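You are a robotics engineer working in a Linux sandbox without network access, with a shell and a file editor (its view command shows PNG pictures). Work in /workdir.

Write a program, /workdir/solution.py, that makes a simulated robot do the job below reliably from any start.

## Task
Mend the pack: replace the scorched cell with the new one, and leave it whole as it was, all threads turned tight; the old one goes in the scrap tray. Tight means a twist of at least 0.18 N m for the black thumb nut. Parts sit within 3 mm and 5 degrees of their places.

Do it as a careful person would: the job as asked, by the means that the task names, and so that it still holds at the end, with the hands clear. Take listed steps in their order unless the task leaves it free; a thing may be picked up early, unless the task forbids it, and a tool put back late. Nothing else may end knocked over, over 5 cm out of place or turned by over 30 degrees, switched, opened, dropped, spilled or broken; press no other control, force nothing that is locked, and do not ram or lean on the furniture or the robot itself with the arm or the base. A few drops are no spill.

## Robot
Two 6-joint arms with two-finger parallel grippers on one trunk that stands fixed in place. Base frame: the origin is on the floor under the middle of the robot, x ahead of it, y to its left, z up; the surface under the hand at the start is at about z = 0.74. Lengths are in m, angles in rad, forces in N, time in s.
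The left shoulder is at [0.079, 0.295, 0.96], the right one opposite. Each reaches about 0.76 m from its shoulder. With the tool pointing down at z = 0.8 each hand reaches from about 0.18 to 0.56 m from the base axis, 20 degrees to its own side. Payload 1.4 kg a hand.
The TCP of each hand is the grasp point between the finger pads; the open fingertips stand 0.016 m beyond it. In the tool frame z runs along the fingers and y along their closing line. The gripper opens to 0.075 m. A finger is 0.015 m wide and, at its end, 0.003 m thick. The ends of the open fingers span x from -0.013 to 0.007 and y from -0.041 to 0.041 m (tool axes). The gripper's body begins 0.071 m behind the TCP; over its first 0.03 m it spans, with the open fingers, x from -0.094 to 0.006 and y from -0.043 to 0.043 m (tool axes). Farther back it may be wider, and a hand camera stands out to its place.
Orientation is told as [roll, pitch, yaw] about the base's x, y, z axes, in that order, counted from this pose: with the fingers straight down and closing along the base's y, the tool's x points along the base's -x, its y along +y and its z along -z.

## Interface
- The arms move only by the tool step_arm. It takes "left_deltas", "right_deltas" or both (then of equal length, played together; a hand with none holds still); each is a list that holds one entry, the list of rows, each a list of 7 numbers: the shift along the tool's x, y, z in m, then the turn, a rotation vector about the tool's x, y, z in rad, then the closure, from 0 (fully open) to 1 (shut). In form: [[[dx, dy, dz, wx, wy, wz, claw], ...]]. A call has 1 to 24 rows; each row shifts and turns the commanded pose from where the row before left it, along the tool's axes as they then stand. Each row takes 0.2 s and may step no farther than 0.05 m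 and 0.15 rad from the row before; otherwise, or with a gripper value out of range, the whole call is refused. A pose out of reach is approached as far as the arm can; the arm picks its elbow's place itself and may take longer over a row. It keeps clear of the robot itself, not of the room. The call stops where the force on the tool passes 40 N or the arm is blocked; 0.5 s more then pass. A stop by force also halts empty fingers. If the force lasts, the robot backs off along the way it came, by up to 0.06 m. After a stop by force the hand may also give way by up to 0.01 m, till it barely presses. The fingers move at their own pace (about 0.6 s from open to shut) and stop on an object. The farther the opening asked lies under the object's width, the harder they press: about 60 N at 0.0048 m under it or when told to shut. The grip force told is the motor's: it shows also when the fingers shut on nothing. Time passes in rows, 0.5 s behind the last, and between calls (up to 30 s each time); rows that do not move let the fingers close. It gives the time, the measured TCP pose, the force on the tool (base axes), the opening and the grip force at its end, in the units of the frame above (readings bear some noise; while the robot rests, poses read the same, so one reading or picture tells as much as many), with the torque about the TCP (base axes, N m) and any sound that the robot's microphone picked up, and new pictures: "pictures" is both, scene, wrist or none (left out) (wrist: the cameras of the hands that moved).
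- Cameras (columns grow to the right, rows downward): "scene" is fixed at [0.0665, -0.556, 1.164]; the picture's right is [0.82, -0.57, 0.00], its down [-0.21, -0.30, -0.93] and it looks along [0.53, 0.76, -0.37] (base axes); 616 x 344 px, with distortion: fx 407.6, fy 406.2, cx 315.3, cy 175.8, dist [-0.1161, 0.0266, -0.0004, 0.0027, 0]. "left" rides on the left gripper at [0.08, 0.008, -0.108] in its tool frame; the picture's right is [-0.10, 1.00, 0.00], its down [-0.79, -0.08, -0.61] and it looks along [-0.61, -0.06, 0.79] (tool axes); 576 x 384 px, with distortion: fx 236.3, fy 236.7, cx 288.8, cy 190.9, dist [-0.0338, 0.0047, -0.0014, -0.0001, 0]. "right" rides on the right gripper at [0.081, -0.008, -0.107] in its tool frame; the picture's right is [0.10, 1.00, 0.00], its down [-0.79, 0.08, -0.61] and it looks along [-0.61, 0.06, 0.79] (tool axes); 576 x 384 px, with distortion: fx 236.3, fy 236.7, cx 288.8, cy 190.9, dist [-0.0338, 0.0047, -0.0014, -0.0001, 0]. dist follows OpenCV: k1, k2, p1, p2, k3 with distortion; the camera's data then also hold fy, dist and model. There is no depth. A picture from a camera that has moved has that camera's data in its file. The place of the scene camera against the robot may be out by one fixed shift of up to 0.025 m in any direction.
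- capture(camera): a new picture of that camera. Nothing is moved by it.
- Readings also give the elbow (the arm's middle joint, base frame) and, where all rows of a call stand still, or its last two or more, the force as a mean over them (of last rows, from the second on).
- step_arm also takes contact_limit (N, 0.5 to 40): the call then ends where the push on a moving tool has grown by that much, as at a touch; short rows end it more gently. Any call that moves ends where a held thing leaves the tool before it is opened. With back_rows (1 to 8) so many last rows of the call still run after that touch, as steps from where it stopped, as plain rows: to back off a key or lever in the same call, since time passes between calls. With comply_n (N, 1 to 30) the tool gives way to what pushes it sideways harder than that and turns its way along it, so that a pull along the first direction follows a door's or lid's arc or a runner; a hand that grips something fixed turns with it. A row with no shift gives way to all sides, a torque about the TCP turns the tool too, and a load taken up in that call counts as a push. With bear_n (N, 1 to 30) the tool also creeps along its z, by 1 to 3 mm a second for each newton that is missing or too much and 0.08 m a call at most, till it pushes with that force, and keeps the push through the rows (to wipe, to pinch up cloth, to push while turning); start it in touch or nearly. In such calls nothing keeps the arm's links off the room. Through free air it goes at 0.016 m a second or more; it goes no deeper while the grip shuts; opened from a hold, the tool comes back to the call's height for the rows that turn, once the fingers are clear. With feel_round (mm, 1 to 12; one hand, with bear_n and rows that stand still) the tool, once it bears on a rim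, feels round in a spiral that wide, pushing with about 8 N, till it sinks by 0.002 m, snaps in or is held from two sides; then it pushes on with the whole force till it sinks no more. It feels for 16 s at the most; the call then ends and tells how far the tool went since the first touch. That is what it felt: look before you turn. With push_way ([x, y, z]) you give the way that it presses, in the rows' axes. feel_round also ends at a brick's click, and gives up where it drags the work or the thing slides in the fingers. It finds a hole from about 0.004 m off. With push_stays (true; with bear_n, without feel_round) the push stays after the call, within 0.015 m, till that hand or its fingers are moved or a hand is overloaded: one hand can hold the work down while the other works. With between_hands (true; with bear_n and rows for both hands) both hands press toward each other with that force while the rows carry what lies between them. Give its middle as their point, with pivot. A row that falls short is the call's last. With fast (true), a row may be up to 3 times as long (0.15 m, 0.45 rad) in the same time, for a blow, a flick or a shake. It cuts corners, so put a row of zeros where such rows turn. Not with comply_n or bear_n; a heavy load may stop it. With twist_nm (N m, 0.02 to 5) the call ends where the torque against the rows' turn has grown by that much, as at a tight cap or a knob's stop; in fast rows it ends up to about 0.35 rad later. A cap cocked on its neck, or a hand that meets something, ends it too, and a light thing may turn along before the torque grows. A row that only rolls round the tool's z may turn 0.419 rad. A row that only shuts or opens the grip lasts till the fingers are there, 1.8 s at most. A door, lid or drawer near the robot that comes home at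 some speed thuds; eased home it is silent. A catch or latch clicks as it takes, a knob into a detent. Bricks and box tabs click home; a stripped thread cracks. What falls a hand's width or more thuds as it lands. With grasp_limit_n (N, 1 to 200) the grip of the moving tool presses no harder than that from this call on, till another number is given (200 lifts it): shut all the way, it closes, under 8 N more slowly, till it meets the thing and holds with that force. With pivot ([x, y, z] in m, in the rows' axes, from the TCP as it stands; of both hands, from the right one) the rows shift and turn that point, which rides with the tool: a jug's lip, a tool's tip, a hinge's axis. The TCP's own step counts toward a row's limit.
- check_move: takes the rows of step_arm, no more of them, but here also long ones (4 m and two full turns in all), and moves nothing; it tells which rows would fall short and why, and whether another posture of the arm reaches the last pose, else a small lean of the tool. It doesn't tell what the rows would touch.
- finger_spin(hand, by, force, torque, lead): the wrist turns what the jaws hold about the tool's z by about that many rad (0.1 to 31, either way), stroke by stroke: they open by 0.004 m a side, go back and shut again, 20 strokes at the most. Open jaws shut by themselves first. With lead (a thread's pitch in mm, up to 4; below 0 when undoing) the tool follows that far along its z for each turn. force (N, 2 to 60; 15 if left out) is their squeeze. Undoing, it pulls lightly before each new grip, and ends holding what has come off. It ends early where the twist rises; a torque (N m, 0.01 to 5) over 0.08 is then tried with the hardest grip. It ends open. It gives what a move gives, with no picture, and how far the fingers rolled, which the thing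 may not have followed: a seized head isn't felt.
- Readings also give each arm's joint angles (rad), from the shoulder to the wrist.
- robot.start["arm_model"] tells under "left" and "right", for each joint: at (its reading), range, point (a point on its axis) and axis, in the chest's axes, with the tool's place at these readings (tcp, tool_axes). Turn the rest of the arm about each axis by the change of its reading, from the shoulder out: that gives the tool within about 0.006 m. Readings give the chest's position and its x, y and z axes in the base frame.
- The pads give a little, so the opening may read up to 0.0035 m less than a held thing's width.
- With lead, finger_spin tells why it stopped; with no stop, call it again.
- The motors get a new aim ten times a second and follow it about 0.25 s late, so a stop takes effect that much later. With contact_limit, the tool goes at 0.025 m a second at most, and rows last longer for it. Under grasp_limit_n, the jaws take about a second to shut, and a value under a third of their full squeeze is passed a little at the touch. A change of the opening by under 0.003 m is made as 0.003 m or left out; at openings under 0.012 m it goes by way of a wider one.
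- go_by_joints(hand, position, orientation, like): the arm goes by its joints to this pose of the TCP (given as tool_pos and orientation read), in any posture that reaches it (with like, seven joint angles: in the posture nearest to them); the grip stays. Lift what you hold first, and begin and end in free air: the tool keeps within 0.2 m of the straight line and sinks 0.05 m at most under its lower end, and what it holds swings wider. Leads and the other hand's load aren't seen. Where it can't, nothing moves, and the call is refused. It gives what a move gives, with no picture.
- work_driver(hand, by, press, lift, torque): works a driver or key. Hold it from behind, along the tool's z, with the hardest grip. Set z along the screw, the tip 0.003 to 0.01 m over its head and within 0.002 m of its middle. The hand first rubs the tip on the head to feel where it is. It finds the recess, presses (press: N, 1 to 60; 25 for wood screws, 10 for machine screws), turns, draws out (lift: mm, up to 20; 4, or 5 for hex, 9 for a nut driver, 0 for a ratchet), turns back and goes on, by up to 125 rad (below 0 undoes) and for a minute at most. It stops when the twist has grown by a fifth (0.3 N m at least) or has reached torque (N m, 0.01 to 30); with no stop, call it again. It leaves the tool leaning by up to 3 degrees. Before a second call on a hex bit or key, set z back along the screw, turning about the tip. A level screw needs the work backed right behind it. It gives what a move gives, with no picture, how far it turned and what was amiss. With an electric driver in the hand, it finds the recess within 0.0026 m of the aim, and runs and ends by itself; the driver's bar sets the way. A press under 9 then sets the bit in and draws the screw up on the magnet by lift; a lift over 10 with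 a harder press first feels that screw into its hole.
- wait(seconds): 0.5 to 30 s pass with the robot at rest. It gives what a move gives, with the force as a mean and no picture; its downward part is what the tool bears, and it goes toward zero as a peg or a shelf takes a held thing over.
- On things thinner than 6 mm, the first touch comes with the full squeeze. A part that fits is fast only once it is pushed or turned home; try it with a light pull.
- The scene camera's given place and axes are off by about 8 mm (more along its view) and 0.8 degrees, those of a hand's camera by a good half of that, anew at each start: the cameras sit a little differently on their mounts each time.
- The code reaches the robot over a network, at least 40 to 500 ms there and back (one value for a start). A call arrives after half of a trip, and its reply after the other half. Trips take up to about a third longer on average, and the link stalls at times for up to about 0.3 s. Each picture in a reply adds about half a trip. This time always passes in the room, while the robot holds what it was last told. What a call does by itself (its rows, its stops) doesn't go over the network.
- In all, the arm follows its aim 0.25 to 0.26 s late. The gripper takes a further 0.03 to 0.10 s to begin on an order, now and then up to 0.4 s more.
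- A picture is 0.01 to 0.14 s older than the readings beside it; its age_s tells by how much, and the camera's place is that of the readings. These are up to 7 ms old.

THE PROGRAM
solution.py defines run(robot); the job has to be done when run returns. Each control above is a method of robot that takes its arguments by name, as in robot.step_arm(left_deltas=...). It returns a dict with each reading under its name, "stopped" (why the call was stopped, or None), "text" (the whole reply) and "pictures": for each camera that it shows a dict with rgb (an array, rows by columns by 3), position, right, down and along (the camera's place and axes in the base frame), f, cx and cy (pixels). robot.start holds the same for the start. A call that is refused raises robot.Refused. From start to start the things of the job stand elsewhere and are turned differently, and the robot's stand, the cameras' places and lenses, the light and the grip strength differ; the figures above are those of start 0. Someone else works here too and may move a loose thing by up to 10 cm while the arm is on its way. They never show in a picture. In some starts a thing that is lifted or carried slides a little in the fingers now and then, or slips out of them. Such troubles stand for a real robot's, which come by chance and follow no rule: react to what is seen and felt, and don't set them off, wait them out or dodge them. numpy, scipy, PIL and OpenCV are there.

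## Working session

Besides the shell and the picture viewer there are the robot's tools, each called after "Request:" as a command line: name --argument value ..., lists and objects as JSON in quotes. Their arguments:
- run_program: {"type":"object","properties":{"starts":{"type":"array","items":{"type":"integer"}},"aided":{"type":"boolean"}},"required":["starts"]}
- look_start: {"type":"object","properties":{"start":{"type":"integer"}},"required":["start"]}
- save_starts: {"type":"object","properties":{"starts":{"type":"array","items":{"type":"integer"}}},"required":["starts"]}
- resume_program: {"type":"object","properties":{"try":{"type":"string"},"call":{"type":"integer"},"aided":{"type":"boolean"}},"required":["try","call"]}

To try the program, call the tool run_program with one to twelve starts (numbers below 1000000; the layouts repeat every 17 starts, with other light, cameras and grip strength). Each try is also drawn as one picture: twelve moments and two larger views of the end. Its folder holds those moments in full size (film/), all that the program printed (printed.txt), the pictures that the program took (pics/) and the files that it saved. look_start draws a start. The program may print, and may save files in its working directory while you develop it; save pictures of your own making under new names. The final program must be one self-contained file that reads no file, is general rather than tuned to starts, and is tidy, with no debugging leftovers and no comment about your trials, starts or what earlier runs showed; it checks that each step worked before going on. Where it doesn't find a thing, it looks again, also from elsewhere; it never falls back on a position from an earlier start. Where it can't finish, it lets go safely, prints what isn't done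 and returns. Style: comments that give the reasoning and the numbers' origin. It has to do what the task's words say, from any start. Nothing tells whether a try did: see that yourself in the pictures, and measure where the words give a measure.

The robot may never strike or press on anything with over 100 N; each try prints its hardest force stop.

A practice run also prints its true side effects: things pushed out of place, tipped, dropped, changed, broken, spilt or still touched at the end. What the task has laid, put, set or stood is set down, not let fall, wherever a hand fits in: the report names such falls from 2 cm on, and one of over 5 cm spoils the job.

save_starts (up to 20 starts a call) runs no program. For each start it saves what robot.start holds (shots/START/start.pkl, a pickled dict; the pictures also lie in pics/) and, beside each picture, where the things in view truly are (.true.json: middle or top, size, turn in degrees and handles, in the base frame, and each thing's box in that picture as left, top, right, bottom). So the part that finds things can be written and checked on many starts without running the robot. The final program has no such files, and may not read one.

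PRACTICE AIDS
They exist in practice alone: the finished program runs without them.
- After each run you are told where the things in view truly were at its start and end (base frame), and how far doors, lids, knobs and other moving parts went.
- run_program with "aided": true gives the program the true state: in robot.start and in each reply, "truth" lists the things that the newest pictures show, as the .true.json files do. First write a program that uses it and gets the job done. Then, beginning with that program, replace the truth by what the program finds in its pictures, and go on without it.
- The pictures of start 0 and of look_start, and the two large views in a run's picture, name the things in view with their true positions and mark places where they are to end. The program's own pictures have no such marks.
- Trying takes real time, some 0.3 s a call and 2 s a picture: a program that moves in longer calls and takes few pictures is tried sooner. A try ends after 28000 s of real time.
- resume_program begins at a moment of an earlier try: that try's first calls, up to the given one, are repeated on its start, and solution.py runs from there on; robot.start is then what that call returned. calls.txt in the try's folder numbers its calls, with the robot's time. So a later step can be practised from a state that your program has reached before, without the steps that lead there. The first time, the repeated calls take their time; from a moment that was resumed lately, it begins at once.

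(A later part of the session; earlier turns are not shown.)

```bash
cd /workdir && cat src/c_edges.py src/d_arm.py
```

```text
# ---------------------------------------------------------------- laying shapes on a picture's edges

def is_mat(rgb):
    """By hue alone, so that shadow and sheen on the mat pass."""
    return (rgb[..., 2] > 1.25 * rgb[..., 0]) & (rgb[..., 2] > 1.08 * rgb[..., 1])


def tone(rgb):
    """Colour as brightness and two hues, scaled so that shading and grain make about one unit."""
    r, g, b = np.moveaxis(np.log(np.maximum(rgb, 0) + 25.0), -1, 0)
    return np.stack([(r + g + b) / 3 / 0.25, (r - g) / 0.17, ((r + g) / 2 - b) / 0.17], axis=-1)


def alike(one, other):
    """How alike two tones are, from 0 to 1."""
    return np.exp(-((one - other) ** 2).sum(-1) / 8)


class Picture:
    """A picture with its lens. Spots on it are told in the pixels of an ideal lens, from its middle."""

    def __init__(self, data):
        self.data = data
        self.f = data["f"]
        axes = np.array([data["right"], data["down"], data["along"]]).T
        self.read = pose(data["position"], Rotation.from_matrix(axes).as_rotvec())
        rgb = data["rgb"].astype(np.float32)
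        # The bench's mat serves as the grey card: it takes out the camera's gain and colour cast.
        mat = is_mat(rgb) & (rgb[..., 2] > 50)
        gain = np.array(BLUE) / np.median(rgb[mat], axis=0) if mat.sum() > 500 else np.ones(3)
        self.rgb = rgb * gain.astype(np.float32)

    def project(self, points):
        return self.f * points[..., :2] / np.maximum(points[..., 2:], 1e-3)

    def rays(self, spots):
        return np.concatenate([spots / self.f, np.ones(spots.shape[:-1] + (1,))], axis=-1)

    def pixels(self, spots):
        k1, k2, p1, p2, k3 = self.data.get("dist", np.zeros(5))
        x, y = spots[..., 0] / self.f, spots[..., 1] / self.f
        r2 = np.minimum(x * x + y * y, 2.5)  # the lens's polynomial folds back outside the picture
        radial = 1 + r2 * (k1 + r2 * (k2 + r2 * k3))
        u = self.f * (x * radial + 2 * p1 * x * y + p2 * (r2 + 2 * x * x)) + self.data["cx"]
        v = self.data.get("fy", self.f) * (y * radial + p1 * (r2 + 2 * y * y) + 2 * p2 * x * y)
        return np.stack([u, v + self.data["cy"]], axis=-1).astype(np.float32)

    def shows(self, spots, margin=3):
        at = self.pixels(spots)
        return ((at > margin) & (at < np.array(self.rgb.shape[1::-1]) - 1 - margin)).all(axis=-1)

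    def colours(self, spots):
        """Colours at a two-dimensional array of spots."""
        return cv2.remap(self.rgb, self.pixels(spots), None, cv2.INTER_LINEAR, borderMode=cv2.BORDER_REPLICATE)


# A body's pose is told in the bench frame, or in the camera's if it rides with the hand. Its number is None
# where it only hides things, 0 for a landmark, and counts from 1 for the bodies whose own pose is sought.
Body = namedtuple("Body", "solids pose rides number")


def in_camera(bodies, view):
    """Each solid with its pose in the camera's frame and its body's number; view: the bench in that frame."""
    return [(solid, body.pose if body.rides else view @ body.pose, body.number) for body in bodies for solid in body.solids]


def first_hits(scene, rays):
    """For rays from the camera: the first solid that each meets (-1: none), its colour, and the depth there."""
    depth, which = np.full(len(rays), np.inf), np.full(len(rays), -1)
    for index, (solid, frame, _) in enumerate(scene):
        corners = apply(frame, solid.corners)
        if corners[:, 2].max() < 0:
            continue
        near = np.arange(len(rays))
        if corners[:, 2].min() > 1e-3:
            flat = corners[:, :2] / corners[:, 2:]
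            (left, top), (right, bottom) = flat.min(0), flat.max(0)
            near = np.flatnonzero((rays[:, 0] >= left) & (rays[:, 0] <= right) & (rays[:, 1] >= top) & (rays[:, 1] <= bottom))
        height = (solid.planes @ inv(frame)[:, 3])[:, None]
        slope = solid.planes[:, :3] @ frame[:3, :3].T @ rays[near].T
        reach = -height / np.where(slope == 0, 1e-12, slope)
        enter = np.where(slope < 0, reach, 0).max(0)
        hit = (enter < np.where(slope >= 0, reach, np.inf).min(0)) & (enter > 0) & (enter < depth[near])
        depth[near[hit]], which[near[hit]] = enter[hit], index
    return which, np.array([solid.colour for solid, _, _ in scene] + [UNKNOWN], float)[which], depth


class Outline:
    """Points on the visible outlines of the numbered bodies, each with the colours due on its two sides."""

    GAMMA = 1.9  # undoing the pictures' gamma keeps a blurred edge from creeping toward its dark side

    def __init__(self, picture, scene, spacing, only=None):
        found = [np.zeros((0, 7))]
        for index, (solid, frame, number) in enumerate(scene):
            if number is None or not solid.traced or only not in (None, number):
                continue
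            facing = solid.planes @ inv(frame)[:, 3] > 0
            ends = apply(frame, solid.edges[facing[solid.sides[:, 0]] != facing[solid.sides[:, 1]]])
            ends = ends[(ends[:, :, 2] > 0.015).all(1)]
            flat = picture.project(ends)
            way = flat[:, 1] - flat[:, 0]
            outward = np.cross(ends[:, 0], ends[:, 1]) @ apply(frame, solid.corners.mean(0))
            normal = unit(way[:, ::-1] * [1, -1]) * np.sign(outward)[:, None]
            run = np.r_[0, np.cumsum(np.clip(norm(way, axis=1), 1e-9, 1000))]
            steps = np.arange(spacing / 2, run[-1], spacing)
            edge = np.searchsorted(run, steps) - 1
            share = ((steps - run[edge]) / np.diff(run)[edge])[:, None]
            points = ends[edge, 0] * (1 - share) + ends[edge, 1] * share
            found.append(np.c_[points, normal[edge], np.tile([index, number], (len(edge), 1))])
        found = np.vstack(found)
        found = found[picture.shows(picture.project(found[:, :3]))]
        spots, normals = picture.project(found[:, :3]), found[:, 3:5]
        # A point counts where two clearly different colours meet, each wider than the pictures' blur.
        probes = spots[:, None] + np.array([-1.6, -0.2, 0.2, 1.6])[:, None] * normals[:, None]
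        which, colour, _ = first_hits(scene, picture.rays(probes.reshape(-1, 2)))
        which, colour = which.reshape(-1, 4), colour.reshape(-1, 4, 3)
        inside, outside = tone(colour[:, 1]), tone(colour[:, 2])
        keep = ((which[:, 1] == found[:, 5]) & (colour >= 0).all((1, 2))
                & (colour[:, 0] == colour[:, 1]).all(1) & (colour[:, 2] == colour[:, 3]).all(1)
                & (norm(inside - outside, axis=1) > 1.6))
        self.picture = picture
        self.points, self.spots, self.normals = found[keep, :3], spots[keep], normals[keep]
        self.numbers, self.inside, self.outside = found[keep, 6].astype(int), inside[keep], outside[keep]
        self.step = colour[keep, 2] - colour[keep, 1]

    def slopes(self):
        """Pixels that each point moves outward for a small motion told in the camera's frame."""
        depth = self.points[:, 2:]
        push = np.c_[self.normals, -(self.normals * self.points[:, :2] / depth).sum(1)] * self.picture.f / depth
        return np.c_[push, np.cross(self.points, push)]

    def search(self, reach):
        """Places across the outline, half a pixel apart; how much each looks like the edge that is due
        (0 to 1); and how steeply the colour changes there."""
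        wide = np.arange(-reach - 2, reach + 2.25, 0.5)
        spots = self.spots[:, None] + wide[:, None] * self.normals[:, None]
        along = (self.normals[:, ::-1] * [1, -1])[:, None]
        rgb = sum(self.picture.colours(spots + side * along) for side in (-1, 0, 1)) / 3
        seen = tone(rgb)
        before, after = seen[:, :-8], seen[:, 8:]
        due = (self.outside - self.inside)[:, None]
        rise = np.clip(((after - before) * due).sum(2) / (due * due).sum(2), 0, 1)
        # What lies behind a body is less sure than its own colour.
        score = rise * alike(before, self.inside[:, None]) * (0.4 + 0.6 * alike(after, self.outside[:, None]))
        level = ((np.maximum(rgb, 0) / 128) ** self.GAMMA * unit(self.step)[:, None]).sum(2)
        gradient = gaussian_filter1d(level, 1.2, axis=1, order=1)[:, 4:-4]
        return wide[4:-4], score * self.picture.shows(spots[:, 4:-4], 1), gradient

    def matches(self, reach):
        """Each point's offset to its edge, from the steepest place near the best score, and that score."""
        offsets, score, gradient = self.search(reach)
        rows = np.arange(len(score))
        best = (score * np.exp(-0.5 * (offsets / reach) ** 2)).argmax(1)
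        near = np.abs(np.arange(len(offsets)) - best[:, None]) <= 3
        peak = np.clip(np.where(near, gradient, -np.inf).argmax(1), 1, len(offsets) - 2)
        a, b, c = (gradient[rows, peak + k] for k in (-1, 0, 1))
        sharp = (b >= a) & (b >= c) & (b > 0)
        shift = 0.25 * (a - c) / np.minimum(a - 2 * b + c, -1e-9)
        return offsets[peak] + shift * sharp, score[rows, best] * sharp

    def sweep(self, slopes, doubt):
        """The correction, among ever closer draws from its covariance, that lays the most points on edges."""
        dice = np.random.default_rng(0)
        root = np.linalg.cholesky(doubt)
        moves = slopes @ root
        reach = float(np.clip(np.ceil(3 * np.percentile(norm(moves, axis=1), 80)), 4, 60))
        sharp = self.search(reach)[1]
        rows, mean, shape = np.arange(len(moves)), np.zeros(6), np.eye(6)
        for blur in np.geomspace(max(reach / 8, 1), 0.7, 7 if reach > 8 else 3):
            score = gaussian_filter1d(maximum_filter1d(sharp, int(2 * blur) | 1, axis=1), 2 * blur, axis=1)
            score = np.pad(score, ((0, 0), (1, 1)))
            draws = mean + dice.standard_normal((1500, 6)) @ shape.T
            at = np.clip(np.rint((draws @ moves.T + reach) * 2).astype(int) + 1, 0, score.shape[1] - 1)
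            merit = score[rows, at].mean(1) - 0.002 * (draws ** 2).sum(1)
            best = draws[np.argsort(merit)[-60:]]
            mean, shape = best.mean(0), np.linalg.cholesky(1.5 * np.cov(best.T) + 1e-6 * np.eye(6))
        return root @ mean


class Fit:
    """Lays bodies on one picture, by moving the view and the sought bodies within their doubts.

    doubts: the covariance of the view (in the camera's axes), then that of each sought body (in its own).
    By the bodies' numbers, `due` counts the outline points in view and `found` those that lie on an edge.
    """

    def __init__(self, picture, view, bodies, doubts):
        self.picture, self.view, self.bodies = picture, view, bodies
        prior = block_diag(*doubts) + 1e-12 * np.eye(6 * len(doubts))
        self.shift, self.doubt = np.zeros(len(prior)), prior
        self.due, self.found = np.zeros(len(doubts)), np.zeros(len(doubts))
        for number in range(len(doubts)):
            # The camera first, then body by body: draws are dense enough in six unknowns at a time.
            outline, slopes = self.trace(4.0, number or None)
            if len(slopes) >= 8:
                own, step = slice(6 * number, 6 * number + 6), np.zeros(len(prior))
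                step[own] = outline.sweep(slopes[:, own], prior[own, own])
                self.advance(step)
        stiffness = inv(prior)
        for reach in (4, 3, 2, 2):
            outline, slopes = self.trace(2.5)
            if len(slopes) < 8:
                return
            offsets, score = outline.matches(reach)
            step = np.zeros(len(prior))
            for _ in range(5):
                # Neighbouring points err together, so each counts as good to a pixel only.
                weight = np.clip(3 * score - 0.3, 0, 1) / (1 + ((offsets - slopes @ step) / (0.35 * reach)) ** 2) ** 2
                self.doubt = inv((slopes.T * weight) @ slopes + stiffness)
                step = self.doubt @ ((slopes.T * weight) @ offsets - stiffness @ self.shift)
            self.advance(step)
        on_edge = (score > 0.2) & (np.abs(offsets - slopes @ step) < 1)
        self.due = np.bincount(outline.numbers, minlength=len(doubts))
        self.found = np.bincount(outline.numbers, on_edge, len(doubts))

    def trace(self, spacing, only=None):
        """The outline as it stands, and the pixels that its points move with each unknown."""
        outline = Outline(self.picture, in_camera(self.bodies, self.view), spacing, only)
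        moves = outline.slopes()
        slopes = np.zeros((len(moves), len(self.shift)))
        for body in self.bodies:
            own = outline.numbers == body.number
            slopes[own, :6] = 0 if body.rides else moves[own]
            if body.number:
                frame = body.pose if body.rides else self.view @ body.pose
                slopes[own, 6 * body.number:6 * body.number + 6] = moves[own] @ adjoint(frame)
        return outline, slopes

    def advance(self, step):
        self.shift = self.shift + step
        moves = exp(step.reshape(-1, 6))
        self.view = moves[0] @ self.view
        self.bodies = [body._replace(pose=body.pose @ moves[body.number]) if body.number else body for body in self.bodies]

    def pose(self, number):
        return next(body.pose for body in self.bodies if body.number == number)

    def quality(self, number):
        """The share of a body's outline that was found; a glimpse of under 20 points counts for less."""
        return self.found[number] / max(self.due[number], 20)


# ---------------------------------------------------------------- searching a picture by colour

class Sight:
    """A picture beside what the known bodies should make of it, on a grid of 3 pixels."""

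    STEP, MIDDLE = 3, np.array([105, 70])

    def __init__(self, picture, view, bodies):
        self.picture, self.view = picture, view
        spots = np.stack(np.meshgrid(*(self.STEP * np.arange(-half, half + 1.0) for half in self.MIDDLE)), axis=-1)
        rgb = sum(picture.colours(spots + shift) for shift in circle(1, 4)) / 4
        self.tones, self.mat = tone(rgb), is_mat(rgb)
        scene = in_camera(bodies, view)
        which, due, depth = (a.reshape(spots.shape[:2] + a.shape[1:]) for a in first_hits(scene, picture.rays(spots).reshape(-1, 3)))
        self.depth = np.where(picture.shows(spots) & (due[..., 0] >= 0), depth, 0)
        self.owner = np.array([index for index, body in enumerate(bodies) for _ in body.solids] + [-1])[which]
        # A colour is strange if it isn't the mat's and no known body within two grid steps accounts for it.
        due = np.where(due[..., :1] >= 0, tone(due), tone(np.array(BLACK)))
        known = [alike(self.tones, np.roll(due, (a, b), axis=(0, 1))) for a in (-2, 0, 2) for b in (-2, 0, 2)]
        self.strange = np.clip(1.2 - 2 * np.max(known, axis=0), 0, 1) * ~self.mat

    def find(self, points):
        """The grid cells of points in the bench frame, and whether no known body hides them."""
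        points = apply(self.view, points)
        at = np.clip(np.rint(self.picture.project(points) / self.STEP), -self.MIDDLE, self.MIDDLE).astype(int) + self.MIDDLE
        at = at[..., 1], at[..., 0]
< truncated lines 270-284 >
...a place from 30 % on.
        inside = (match * facing * seen).sum(-1) / np.maximum((facing * seen).sum(-1), 0.7 * facing.sum(-1) + 1e-9)
        outward = np.c_[circle(1, 24), np.zeros(24)]
        footprint = apply(rest, shape.points) * [1, 1, 0]
        ring = footprint[(footprint @ outward.T).argmax(0)]
        ring = (ring + np.roll(ring, 1, axis=0)) / 2 + outward * (4 * MM + shape.size / 15)
        points, facing = self.facing(places, np.c_[ring, outward])
        at, seen = self.find(points)
        seen &= facing > -0.3
        return inside * (1 - 0.8 * (self.strange[at] * seen).sum(-1) / np.maximum(seen.sum(-1), 1))

    def scan(self, shape, spots, yaws, rise=0):
        """The likeliest few poses of a shape that rests near one of these spots, give or take `rise` in height."""
        colours = tone(np.unique(shape.marks[:, 6:], axis=0))
        promising = alike(self.tones[:, :, None], colours).max(-1) * self.strange > 0.25
        at, seen = self.find(spots + apply(shape.rests[0], shape.middle))
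        spots = spots[seen & promising[at]]
        dice, found = np.random.default_rng(0), []
        for rest in shape.rests if len(spots) else []:
            upright = shape.is_round and abs(rest[2, 2]) > 0.5
            places = (pose(spots)[:, None] @ turn(yaws[:1] if upright else yaws)).reshape(-1, 4, 4)
            scores = np.concatenate([self.likeness(shape, rest, some) for some in np.array_split(places, len(places) // 5000 + 1)])
            for _ in range(2):
                best = places[scores.argmax()]
                scores[norm(places[:, :3, 3] - best[:3, 3], axis=1) < shape.size / 2] = 0
                for size in (1, 0.6, 0.35, 0.2):
                    steps = size * dice.standard_normal((300, 6)) * [shape.size / 12, shape.size / 12, rise, 0, 0, 8 * DEG]
                    tries = best @ exp(np.vstack([np.zeros(6), steps]))
                    merits = self.likeness(shape, rest, tries)
                    best = tries[merits.argmax()]
                found.append((merits.max(), best @ rest))
        return [place for merit, place in sorted(found, key=lambda pair: -pair[0])[:4] if merit > 0.2]

    def agreement(self, shape, place):
        """How well a body's colours show at this pose, each colour counting the same however small its patch."""
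        points, facing = self.facing(place, shape.marks)
        seen = self.find(points)[1] & (facing > 0.3)
        spots = self.picture.project(apply(self.view, points))
        match = alike(tone(self.picture.colours(spots[None])[0]), tone(shape.marks[:, 6:]))
        patches = [seen & (shape.marks[:, 6:] == solid.colour).all(1) for solid in shape.solids]
        return np.mean([match[patch].mean() for patch in patches if patch.sum() >= 5] or [0])


# ---------------------------------------------------------------- the arms

JOINTS = [0, 1, 3, 4, 5, 6]  # the third of the seven readings is a dummy
ELBOW = 2
# What lies between the motors' readings and the tool's true pose, with its standard deviations: each joint's
# zero, its sag per N m, a shift of the tool, a shift of the bench frame, and each joint's play.
ZERO, SAG, TOOL, FRAME, PLAY = (slice(k, k + 6) for k in range(0, 30, 6))
ERROR_SIZE = np.r_[np.array([1, 2, 2.5, 3.5, 2.5, 4]) * DEG, np.array([0, 0.15, 0.3, 0.7, 0.6, 0]) * DEG,
                   [1.5 * MM] * 3, [0.4 * DEG] * 3, np.array([50, 50, 5]) * MM, np.array([0.7, 0.7, 8]) * DEG,
                   np.array([0.12, 0.06, 0.06, 0.1, 0.15, 0.15]) * DEG]
WINDUP = np.r_[[6 * MM] * 3, [4 * DEG] * 3]  # the most that corrections may add up to: about 8 N on a blocked hand


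class Arm:
    """One arm. Its goals are true poses in the bench frame; a Kalman filter, fed by the hand camera's
    pictures of the pack, learns how they differ from what the motors read."""

    def __init__(self, robot, name):
        self.robot, self.name, self.side = robot, name, 1 if name == "left" else -1
        model = robot.start["arm_model"][name]
        chest = np.array(robot.start["chest position"])
        self.rest, (self.low, self.high) = np.array(model["at"])[JOINTS], np.array(model["range"])[JOINTS].T
        self.low[ELBOW] = 0.4  # it is straight at 0.24, and nearly stretched the arm follows its aim badly
        self.points, self.axes = np.array(model["point"])[JOINTS] + chest, unit(np.array(model["axis"])[JOINTS])
        self.rest_pose = pose(model["tcp"] + chest, Rotation.from_matrix(np.transpose(model["tool_axes"])).as_rotvec())
        self.bench = pose((0.55, 0, 0.74))  # the bench frame in the base frame; until the pack is found, the middle of the reach
        self.error, self.doubt = np.zeros(30), np.diag(ERROR_SIZE ** 2)
        self.joints, self.held = self.rest, None
        self.take(robot.start)
        self.aim, self.wound = self.read, np.zeros(6)  # the commanded pose, and the corrections made to it
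        self.claw = 1 - min(self.width / OPEN, 1)
        self.mount = inv(self.read) @ Picture(robot.start["pictures"][name]).read
        # Swung out to its own side, the arm leaves the whole bench to the other.
        self.home = self.solve(inv(self.bench) @ tool_pose((0.2, self.side * 0.46, 1.0), self.side * 45 * DEG, 0))[0]

    def chain(self, joints):
        """The tool's pose in the base frame, with a point on each joint's axis and that axis."""
        steps = pose(self.points) @ pose(rotvec=self.axes * (joints - self.rest)[..., None]) @ pose(-self.points)
        frame, points, axes = np.eye(4), [], []
        for k in range(6):
            frame = frame @ steps[..., k, :, :]
            points.append(apply(frame, self.points[k]))
            axes.append(frame[..., :3, :3] @ self.axes[k])
        return frame @ self.rest_pose, np.stack(points, axis=-2), np.stack(axes, axis=-2)

    @staticmethod
    def jacobian(tool, points, axes):
        """How the tool moves, in its own axes, with each joint."""
        return adjoint(inv(tool)) @ np.swapaxes(np.concatenate([np.cross(points, axes), axes], axis=-1), -1, -2)

    def true_pose(self, joints):
        """The tool's pose in the bench frame at these readings, its Jacobian, and the load on each joint."""
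        _, points, axes = self.chain(joints)
        # Rough masses of upper arm, forearm, wrist and hand, with the last joint that carries each:
        # only the shape of the load matters, as the filter learns its size.
        masses = ((1, [1, 2], 1), (1, [2, 3], 2), (0.6, [4], 3), (0.8, [5], 5))
        load = sum(mass * (np.arange(6) <= last)
                   * (np.cross(points[..., at, :].mean(-2, keepdims=True) - points, -9.8 * Z) * axes).sum(-1)
                   for mass, at, last in masses)
        error = self.error
        tool, points, axes = self.chain(joints + error[ZERO] + error[SAG] * load + error[PLAY])
        tool = tool @ exp(error[TOOL])
        return exp(error[FRAME]) @ inv(self.bench) @ tool, self.jacobian(tool, points, axes), load

    def solve(self, goals, start=(0.3, 0.6, 1.4, 0.9, 1.57, 0), spare=0.0):
        """The readings that bring the tool nearest to each goal, and the room (rad) left to the joints' stops.

        The room is -1 where the goal is out of reach. Begun from the middle of its range, the wrist's roll
        finds the right way round.
        """
        shape, goals = goals.shape[:-2], goals.reshape(-1, 4, 4)
        joints = np.array(np.broadcast_to(start, (len(goals), 6)), float)
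        low, high = self.low + spare, self.high - spare
        scale = np.array([1, 1, 1, 0.2, 0.2, 0.2])  # a radian counts like the hand's length
        misses, busy = np.zeros(len(goals)), np.arange(len(goals))
        for _ in range(25):
            if not len(busy):
                break
            now = joints[busy]
            tool, slopes, _ = self.true_pose(now)
            miss, slopes = scale * log(inv(tool) @ goals[busy]), scale[:, None] * slopes
            pull = np.einsum("nij,ni->nj", slopes, miss)
            free = ~((now <= low) & (pull < 0) | (now >= high) & (pull > 0))
            slopes = slopes * free[:, None]
            damping = (2e-5 + 0.1 * (miss ** 2).sum(1))[:, None, None] * np.eye(6)
            step = np.linalg.solve(np.swapaxes(slopes, 1, 2) @ slopes + damping, (pull * free)[..., None])[..., 0]
            size = np.abs(step).max(1)
            joints[busy] = np.clip(now + step / np.maximum(size / 0.5, 1)[:, None], low, high)
            misses[busy], busy = norm(miss, axis=1), busy[size > 3e-4]
        room = np.minimum(joints - self.low, self.high - joints)
        room[:, ELBOW] /= 2  # the elbow moves twice as far as the others for a change of reach
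        return joints.reshape(shape + (6,)), np.where(misses < 0.5 * MM, room.min(1), -1).reshape(shape)

    def take(self, reply):
        """Takes in a reply's readings."""
        self.reply = reply
        rotvec = Rotation.from_euler("xyz", reply[self.name + "_orientation"]).as_rotvec()
        self.read = pose(reply[self.name + "_tool_pos"], rotvec) @ DOWN
        self.width = reply[self.name + "_grip_width"]
        # The joints are told coarsely, the pose finely: one Newton step makes them agree.
        joints = np.array(reply[self.name + "_joint angles"])[JOINTS]
        tool, points, axes = self.chain(joints)
        slopes = self.jacobian(tool, points, axes)
        joints = joints + np.linalg.solve(slopes.T @ slopes + 1e-6 * np.eye(6), slopes.T @ log(inv(tool) @ self.read))
        # A joint's play is forgotten as it moves.
        kept = np.ones(30)
        kept[PLAY] = np.exp(-np.abs(joints - self.joints) / 0.03 - 0.05)
        self.error = self.error * kept
        self.doubt = self.doubt * np.outer(kept, kept) + np.diag(ERROR_SIZE ** 2 * (1 - kept ** 2))
        self.joints = joints

    @property
    def tool(self):
        return self.true_pose(self.joints)[0]

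    def view(self):
        """The bench frame as the camera is expected to see it, its covariance, and how it moves with each error."""
        tool, per_joint, load = self.true_pose(self.joints)
        slopes = np.hstack([per_joint, per_joint * load, np.eye(6), adjoint(inv(tool)), per_joint])
        slopes = -adjoint(inv(self.mount)) @ slopes
        return inv(tool @ self.mount), slopes @ self.doubt @ slopes.T + spread(0.15, 0.03), slopes

    def learn(self, shift, after):
        """Kalman update from a picture that moved the view by `shift` and narrowed its covariance to `after`."""
        _, before, slopes = self.view()
        gain = self.doubt @ slopes.T @ inv(before)
        self.error = self.error + gain @ shift
        self.doubt = self.doubt - gain @ (before - after) @ gain.T

    def hand(self, fingers=FINGER_MASKS):
        """The hand's own parts as bodies that ride with the camera."""
        frame = inv(self.mount)
        return [Body(fingers[side], frame @ pose(side * self.width / 2 * Y), True, None) for side in (-1, 1)] + [Body(PALM, frame, True, None)]

    def find_fingers(self):
        """Learns how the camera sits on its mount, from the open fingers' outline against the mat."""
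        bodies = [Body(body.solids, self.mount @ body.pose, False, 0) for body in self.hand(FINGERS)]
        fit = Fit(self.picture(), inv(self.mount), bodies + [Body(MAT, turn(np.pi, X, Z / 2), True, None)], [spread((3, 3, 6), 0.3)])
        if fit.quality(0) > 0.6:
            self.mount = inv(fit.view)
        return fit.quality(0) > 0.6

    def rows_by_joints(self, path, pace=0.035):
        """Rows along a path of readings, at this pace in m a row and just under the 0.15 rad allowed."""
        aims = np.vstack([self.aim[None], self.chain(path)[0]])
        steps = log(inv(aims[:-1]) @ aims[1:])
        cost = np.r_[0, np.cumsum(np.maximum(norm(steps[:, :3], axis=1) / pace, norm(steps[:, 3:], axis=1) / 0.146) + 1e-9)]
        count = int(np.ceil(cost[-1]))
        at = np.interp(np.linspace(0, cost[-1], count + 1), cost, np.arange(len(aims)))
        leg = np.minimum(at.astype(int), len(steps) - 1)
        aims = aims[leg] @ exp(steps[leg] * (at - leg)[:, None])
        self.aim = aims[-1]
        return [row + [self.claw] for row in log(inv(aims[:-1]) @ aims[1:]).tolist()]

    def rows(self, goals, pace=0.015):
        """Rows through true poses in the bench frame."""
        path, room = self.solve(goals.reshape(-1, 4, 4))
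        if room.min() < 0:
            raise Mishap(f"a pose is out of the {self.name} arm's reach")
        return self.rows_by_joints(path, pace)

    def pause(self, count=1, opening=None):
        """Rows that stand still, with the jaws set to this opening from now on."""
        if opening is not None:
            self.claw = float(np.clip(1 - opening / OPEN, 0, 1))
        return [[0.0] * 6 + [self.claw] for _ in range(count)]

    def play(self, rows, **options):
        """Plays rows. Returns whether they were stopped by a twist that was asked for; any other stop is a mishap."""
        stopped = None
        while rows and not stopped:
            self.take(self.robot.step_arm(**{self.name + "_deltas": [rows[:24]]}, **options))
            rows, stopped = rows[24:], self.reply["stopped"]
        if stopped:
            self.aim = self.read
        if self.held and self.width < self.held.shape.width / 2:
            part, self.held = self.held, None
            part.pose, part.holder, part.missing = self.tool @ part.pose, None, True
            raise Mishap(f"the {part.name} slipped out of the fingers")
        if stopped and "twist_nm" not in options:
            raise Mishap(f"the {self.name} arm was stopped: {stopped}")
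        return bool(stopped)

    def move(self, goal, pace=0.015):
        self.play(self.rows(goal, pace))

    def correct(self, goal, share):
        """Has the next rows make up for a share of what the tool falls short of its goal by.

        Friction leaves it up to 3 mm short, and the robot's own commanded pose drifts from `aim`.
        """
        step = np.clip(self.wound + share * log(inv(self.tool) @ goal), -WINDUP, WINDUP) - self.wound
        self.wound, self.aim = self.wound + step, self.aim @ exp(-step)

    def sideways(self, goal, point):
        """The goal, raised or lowered so that this point of the tool is at its present height."""
        return up(apply(self.tool, point)[2] - apply(goal, point)[2]) @ goal

    def settle(self, goal, points, within, level=False):
        """Brings these points of the tool close to their goals; with `level`, only sideways."""
        for _ in range(4):
            wanted = self.sideways(goal, np.mean(points, axis=0)) if level else goal
            if norm(apply(wanted, points) - apply(self.tool, points), axis=1).max() < within:
                return
            self.correct(wanted, 0.7)
            self.move(goal)

    def picture(self):
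        """A picture with its readings, after a row at rest: a picture is up to 0.14 s older than they are."""
        self.play(self.pause(), pictures="wrist")
        return Picture(self.reply["pictures"][self.name])
```

```bash
cd /workdir && sed -n 262,290p src/c_edges.py; cat src/e_bench.py
```

```text
        known = [alike(self.tones, np.roll(due, (a, b), axis=(0, 1))) for a in (-2, 0, 2) for b in (-2, 0, 2)]
        self.strange = np.clip(1.2 - 2 * np.max(known, axis=0), 0, 1) * ~self.mat

    def find(self, points):
        """The grid cells of points in the bench frame, and whether no known body hides them."""
        points = apply(self.view, points)
        at = np.clip(np.rint(self.picture.project(points) / self.STEP), -self.MIDDLE, self.MIDDLE).astype(int) + self.MIDDLE
        at = at[..., 1], at[..., 0]
        return at, (points[..., 2] < self.depth[at] + 6 * MM) & (self.depth[at] > 0)

    def facing(self, places, marks):
        """The marks of a body at these poses, in the bench frame, and how squarely each faces the camera."""
        eye = inv(self.view @ places)[..., None, :3, 3]
        return apply(places, marks[:, :3]), (unit(eye - marks[:, :3]) * marks[:, 3:6]).sum(-1)

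    def likeness(self, shape, rest, places):
        """From 0 to 1 for each place: the shape's colours show there, and nothing strange shows round it."""
        marks = shape.marks[shape.marks[:, 3:6] @ rest[2, :3] > -0.5][:70]
        points, facing = self.facing(places @ rest, marks)
        at, seen = self.find(points)
        facing = np.maximum(facing, 0)
        match = alike(self.tones[at], tone(marks[:, 6:])) * (0.3 + 0.7 * self.strange[at])
        # What is hidden or out of the picture counts against a place from 30 % on.
        inside = (match * facing * seen).sum(-1) / np.maximum((facing * seen).sum(-1), 0.7 * facing.sum(-1) + 1e-9)
        outward = np.c_[circle(1, 24), np.zeros(24)]
        footprint = apply(rest, shape.points) * [1, 1, 0]
        ring = footprint[(footprint @ outward.T).argmax(0)]
        ring = (ring + np.roll(ring, 1, axis=0)) / 2 + outward * (4 * MM + shape.size / 15)
        points, facing = self.facing(places, np.c_[ring, outward])
# ---------------------------------------------------------------- knowing the bench

class Thing:
    """A body and what is known of it. Its pose is told in the bench frame, or in its holder's tool frame.

    seat: its place in the pack. While it is seated there, it is a landmark.
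    nook: where on the mat it is best put aside, so that the others find room too.
    """

    def __init__(self, name, shape, seat=None, nook=(-100, 100)):
        self.name, self.shape, self.seat, self.nook = name, shape, seat, np.array(nook) * MM
        self.pose, self.floor = seat, 0 if seat is None else seat[2, 3]
        self.seated, self.missing = seat is not None, seat is None
        self.holder = self.taken = None  # taken: its pose in the fingers when they shut, or after it last slid

    @property
    def middle(self):
        return apply(self.pose, self.shape.middle)

    def guess(self, shift, angle):
        """Its likely pose on its floor, and the covariance of that for this leeway in mm and degrees."""
        place, firm = self.shape.laid(self.pose, self.floor), 0.7
        change = log(inv(self.pose) @ place)
        if norm(change[:3]) > 5 * MM or norm(change[3:]) > 8 * DEG:  # it is leaning on something
            place, firm = self.pose, 3
        return place, self.doubt(inv(place) @ pose(self.middle), spread((shift, shift, firm), (firm, firm, angle)))

    def doubt(self, frame, covariance):
        """A covariance, told about a frame in the thing's own, in its own axes. A round thing's spin is left alone."""
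        carry = adjoint(frame)
        carry[5] *= not self.shape.is_round
        return carry @ covariance @ carry.T


class Relief:
    """How high these things stand over each cell of the bench."""

    CELL, HALF = 2.5 * MM, 240
    FLOOR = np.stack(np.meshgrid(*[np.arange(-HALF, HALF + 1) * CELL] * 2, [0], indexing="ij"), axis=-1)[:, :, 0]

    def __init__(self, things):
        points = np.vstack([apply(thing.pose, thing.shape.points) for thing in things])
        self.heights, self.widened = np.zeros(self.FLOOR.shape[:2], np.float32), {}
        np.maximum.at(self.heights, self.cells(points), points[:, 2])

    @classmethod
    def cells(cls, points):
        at = np.clip(np.rint(points[..., :2] / cls.CELL).astype(int) + cls.HALF, 0, 2 * cls.HALF)
        return at[..., 0], at[..., 1]

    def within(self, margin):
        """The greatest height within this margin of each cell."""
        if margin not in self.widened:
            disc = cv2.getStructuringElement(cv2.MORPH_ELLIPSE, (2 * round(margin / self.CELL) + 1,) * 2)
            self.widened[margin] = cv2.dilate(self.heights, disc)
        return self.widened[margin]

    def gap(self, frames, points, margin, floor=0):
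        """For each frame, the least height of its points over whatever stands within the margin."""
        heights, gaps = np.maximum(self.within(margin), floor), []
        for some in np.array_split(frames, len(frames) // 1000 + 1):
            moved = apply(some, points)
            gaps.append((moved[..., 2] - heights[self.cells(moved)]).min(-1))
        return np.concatenate(gaps)


def finger_points(opening):
    return np.vstack([FINGER_POINTS[side] + side * opening / 2 * Y for side in (-1, 1)])


def arch(heights):
    """The lowest arch over a row of heights."""
    ramps = 0.05 * np.linspace(-1, 1, 101)[:, None] ** 3 * np.arange(len(heights))
    return ((heights - ramps).max(1, keepdims=True) + ramps).min(0)


# The left hand's lookouts (x, y, z in mm, yaw and tilt in degrees); the right one's are their mirror images.
# Between them they show the mat all round the pack, and they turn each joint far enough to tell its errors.
LOOKOUTS = ((-130, 20, 200, 0, 5), (-70, -110, 190, -15, 30), (-10, 90, 180, -85, 22), (-70, 170, 180, 30, 15))
FAR_LOOKOUTS = ((-170, 250, 200, 0, 0), (20, 290, 180, -70, 15), (-200, -100, 200, -30, 0), (20, -60, 180, -75, 35))


class Bench:
    """What is on the bench, kept up to date from the hands' pictures, and safe ways for the hands over it."""

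    def __init__(self, robot):
        self.arms = [Arm(robot, "left"), Arm(robot, "right")]
        self.fixture, self.base = Thing("fixture", FIXTURE, pose()), Thing("base", BASE, pose())
        self.cells = [Thing("cell", GOOD_CELL, pose((0, y * MM, CELL_SEAT))) for y in SOCKETS]
        self.strip = Thing("contact strip", STRIP, up(STRIP_SEAT), (-100, 0))
        self.cover = Thing("cover", COVER, up(COVER_SEAT), (-170, 0))
        self.nuts = [Thing(side + " nut", NUT, pose((0, y * MM, NUT_SEAT)), (-100, 1.7 * y)) for side, y in zip(("left", "right"), STUDS)]
        self.tray, self.new_cell = Thing("scrap tray", TRAY), Thing("new cell", GOOD_CELL)
        self.scenery = [Thing("leaflet", LEAFLET), Thing("cell holder", HOLDER)]  # only to be kept clear of
        self.things = [self.fixture, self.base, *self.cells, self.strip, self.cover, *self.nuts, *self.scenery, self.tray, self.new_cell]
        self.bare = np.zeros(Relief.FLOOR.shape[:2], bool)  # where the mat showed when last seen
        self.arm, self.sight = self.arms[0], None  # the arm at work, and its last picture

    def relief(self, without=None):
        return Relief([thing for thing in self.things if not (thing.missing or thing.holder or thing is without)])

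    # ------------------------------------------------------------ looking

    def bodies(self, sought):
        """The known things, and them and the hand as bodies; those in `sought` numbered, at the poses it gives."""
        arm, numbers = self.arm, {thing: k + 1 for k, thing in enumerate(sought)}
        things = [thing for thing in self.things if thing in sought or not thing.missing and thing.holder in (None, arm)]
        bodies = []
        for thing in things:
            place, rides = sought[thing][0] if thing in sought else thing.pose, thing.holder is arm
            number = numbers.get(thing, 0 if thing.seated else None)
            bodies.append(Body(thing.shape.solids, inv(arm.mount) @ place if rides else place, rides, number))
        return things, bodies + arm.hand() + [Body(MAT, pose(), False, None)]

    def fit(self, picture, sought, unsteady=0):
        """Fits the view, and the things in `sought`, which gives a pose and a covariance for each."""
        view, doubt, _ = self.arm.view()
        # The bench frame goes with the pack, which has half a millimetre of play on its fixture.
        sought = {**sought, self.fixture: (pose(), spread((0.5, 0.5, 0.2), (0.1, 0.1, 0.2)) + unsteady)}
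        return Fit(picture, view, self.bodies(sought)[1], [doubt + unsteady] + [doubt for _, doubt in sought.values()])

    def fit_with_held(self, picture, sought):
        """Fits these things and the held part, with ever more leeway for that until its outline is found."""
        part, number, best = self.arm.held, len(sought) + 1, None
        for shift, angle in ((0.6, 1), (4, 7), (9, 20)):
            # The jaws leave it free to slide and turn in their own plane only.
            doubt = part.doubt(inv(part.taken) @ pose(GRIP), spread((shift, 0.4, shift), (0.7 + angle / 8, angle, 0.7 + angle / 8)))
            fit = self.fit(picture, {**sought, part: (part.taken, doubt)})
            slid = fit.shift[6 * number:6 * number + 6]
            strained = slid @ np.linalg.pinv(doubt, hermitian=True) @ slid > 12
            merit = fit.quality(number) - 0.1 * strained - 0.005 * shift
            if best is None or merit > best[0]:
                best = merit, fit, shift
            if merit > 0.65 and not strained:
                break
        merit, fit, shift = best
        if merit > 0.3:
            part.pose = self.arm.mount @ fit.pose(number)
            part.taken = part.pose if shift > 1 else part.taken
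        return fit

    def look(self, thing=None, shift=2, angle=2):
        """Takes a picture and learns all it can from it. Returns whether `thing` is within this leeway of its place."""
        arm = self.arm
        picture = arm.picture()
        sought = {thing: thing.guess(shift, angle)} if thing else {}
        fit = self.fit_with_held(picture, sought) if arm.held else self.fit(picture, sought)
        if thing and fit.quality(1) < 0.5:
            thing.missing = True
            fit = self.fit(picture, {})
        elif thing:
            thing.pose, thing.missing = fit.pose(1), False
        due, found = fit.due[0] + fit.due[-1], fit.found[0] + fit.found[-1]
        if found > 0.4 * due or due < 20:
            arm.learn(fit.shift[:6], fit.doubt[:6, :6])
        self.take_stock(picture, thing)
        return thing is not None and not thing.missing

    def take_stock(self, picture, checked):
        """Notes where the mat is bare, and misses the loose things in whose places it shows."""
        things, bodies = self.bodies({})
        sight = self.sight = Sight(picture, self.arm.view()[0], bodies)
        for index, thing in enumerate(things):
            own = (sight.owner == index) & (sight.depth > 0)
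            if not (thing.seated or thing.holder or thing is checked) and own.sum() >= 15 and sight.mat[own].mean() > 0.65:
                thing.missing = True
        in_sight = cv2.erode(((sight.owner == len(bodies) - 1) & (sight.depth > 0) & (sight.depth < 0.5)).astype(np.uint8), np.ones((5, 5)))
        at, seen = sight.find(Relief.FLOOR)
        self.bare = np.where(seen & (in_sight[at] > 0), sight.mat[at], self.bare)

    def spot(self, thing):
        """Searches the last picture for a missing thing."""
        picture, shape = self.sight.picture, thing.shape
        sight = Sight(picture, self.sight.view, self.bodies({})[1])
        step = max(round(shape.size / 20 / Relief.CELL), 2)
        spots = (Relief.FLOOR + self.relief().within(Relief.CELL)[..., None] * Z)[::step, ::step].reshape(-1, 3)
        guesses = sight.scan(shape, spots[(spots[:, 2] < 0.1) & (np.abs(spots[:, 0]) < 0.35)], np.arange(0, 360, 15) * DEG)
        best = 0.25
        # What slips from the fingers may also have stayed where it was, or have dropped into its seat.
        for guess in guesses + [place for place in (thing.pose, thing.seat) if place is not None]:
            leeway = 2 + shape.size / MM / 40
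            doubt = thing.doubt(inv(guess) @ pose(apply(guess, shape.middle)), spread((leeway, leeway, 1.5), (1.5, 1.5, 5)))
            fit = self.fit(picture, {thing: (guess, doubt)})
            place = max((fit.pose(1) @ flip for flip in shape.flips), key=lambda place: sight.agreement(shape, place))
            merit = fit.quality(1) * sight.agreement(shape, place)
            if fit.quality(1) > 0.5 and merit > best:
                best, thing.pose, thing.missing = merit, place, False
                thing.floor = apply(guess, shape.points)[:, 2].min()
        return not thing.missing

    def visit(self, lookout):
        x, y, z, yaw, tilt = lookout
        side = self.arm.side
        self.travel(tool_pose(np.array([x, side * y, z]) * MM, side * yaw * DEG, tilt * DEG), roughly=True)
        self.look()

    def find(self, thing):
        """Searches for a missing thing: from where the hand is, then from both hands' lookouts, nearest first."""
        self.travel(self.arm.tool, roughly=True)
        self.look()
        last = thing.nook if thing.pose is None else thing.middle[:2]
        for arm in sorted(self.arms, key=lambda arm: arm is not self.arm):
            for lookout in sorted(LOOKOUTS + FAR_LOOKOUTS, key=lambda at: norm(np.array([at[0], arm.side * at[1]]) * MM - last)):
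                if self.spot(thing):
                    return
                self.use(arm)
                self.visit(lookout)
        if not self.spot(thing):
            raise Unfinished(f"the {thing.name} is nowhere to be seen")

    def lost(self):
        return [thing for thing in self.things if thing.missing and thing not in self.scenery]

    def find_pack(self, pack):
        """Searches the present view for the whole pack, and ties this arm's bench frame to it."""
        arm = self.arm
        picture, (view, _, _) = arm.picture(), arm.view()
        # Until then the camera's pitch is off by some degrees, so the pack may seem to hover or to be sunk.
        others = arm.hand() + [Body(MAT, up(-0.1), False, None)]
        guesses = Sight(picture, view, others).scan(pack, Relief.FLOOR[::5, ::5].reshape(-1, 3), np.arange(-80, 81, 10) * DEG, rise=20 * MM)
        fits = [Fit(picture, view, others + [Body(pack.solids, guess, False, 1)], [spread(0.01, 0.01), spread((6, 6, 10), 4)]) for guess in guesses]
        fit = max(fits, key=lambda fit: fit.quality(1), default=None)
        if fit is None or fit.quality(1) < 0.6 or fit.found[1] < 100:
            return False
        place = fit.pose(1)
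        arm.bench = arm.bench @ pose(place[:3, 3] * [1, 1, 0], log(place)[3:] * Z)
        seen, doubt = view @ place, arm.doubt
        weight = inv(adjoint(seen) @ spread(2, 1) @ adjoint(seen).T)
        for _ in range(3):  # the step is too large for one linear update
            arm.doubt = doubt
            view, before, _ = arm.view()
            after = inv(inv(before) + weight)
            arm.learn(after @ weight @ log(seen @ inv(view)), after)
        return True

    def survey(self):
        """Has each arm find its own fingers and the pack, and look over the bench."""
        pack = Shape([solid.moved(thing.pose) for thing in self.things if thing.seated for solid in thing.shape.solids])
        for arm in self.arms:
            self.use(arm)

            def near_robot(y, z, yaw, tilt):
                """Goes to a pose in the base frame, short of the bench's things and above the pack's height."""
                self.travel(inv(arm.bench) @ tool_pose((0.26, arm.side * y, z), arm.side * yaw * DEG, tilt * DEG), roughly=True)
                return True

            arm.play(arm.pause(1, OPEN))
            if not any(near_robot(y, 0.91, 0, -15) and arm.find_fingers() for y in (0.28, 0.15, 0.4)):
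                raise Unfinished(f"the {arm.name} hand's fingers aren't seen against the mat")
            views = ((0.14, -10, 25), (0.08, -35, 25), (0.25, -30, 20), (0.14, 25, 25), (0.2, -10, 5))
            if not any(near_robot(y, 1.02, yaw, tilt) and self.find_pack(pack) for y, yaw, tilt in views):
                raise Unfinished(f"the {arm.name} hand doesn't see the pack")
            if arm is self.arms[0]:
                self.arms[1].bench = arm.bench
            for lookout in (None,) + LOOKOUTS:
                self.visit(lookout) if lookout else self.look()
                for thing in self.things:
                    if thing.missing:
                        self.spot(thing)

    # ------------------------------------------------------------ travelling

    def use(self, arm):
        """Puts this arm to work, and the other out of its way."""
        for other in self.arms:
            if other is not arm:
                self.route(other, other.home)
        self.arm = arm

    def travel(self, goal, roughly=False):
        """Takes the hand to the lowest safe place straight over a goal; with `roughly`, over the nearest in reach."""
        end, room = self.arm.solve(goal, spare=0.12 * roughly)
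        if room < 0 and not roughly:
            raise Mishap(f"a pose is out of the {self.arm.name} arm's reach")
        self.route(self.arm, end)

    def route(self, arm, end):
        """Goes straight up, and along the joints' direct way to these readings, arched over what is in the way."""
        relief = self.relief()
        points = np.vstack([finger_points(arm.width), BODY_POINTS] + ([apply(arm.held.pose, arm.held.shape.sparse)] if arm.held else []))
        path = np.linspace(arm.joints, end, 40)
        direct = poses = arm.true_pose(path)[0]
        lift = np.zeros(len(path))
        for _ in range(6):
            # It stays 12 mm above a cell's height everywhere, since a loose thing may have been moved.
            short = 12 * MM - relief.gap(poses, points, 15 * MM, floor=65 * MM)
            if short.max() < 3 * MM:
                break
            lift = arch(np.maximum(lift + short, 0))
            path = arm.solve(up(lift) @ direct, path)[0]
            poses = arm.true_pose(path)[0]
        else:
            raise Mishap(f"the {arm.name} arm has no clear way")
        # The arm trails its aim by a quarter of a second: a row at rest keeps it from cutting the corner.
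        rows = arm.rows_by_joints(path[:1], 0.02) + arm.pause() if lift[0] > 3 * MM else []
        arm.play(rows + arm.rows_by_joints(path, 0.03 if arm.held else 0.04))
        arm.wound[:] = 0
        arm.correct(poses[-1], 0.4)
        arm.wound[:] = 0
```

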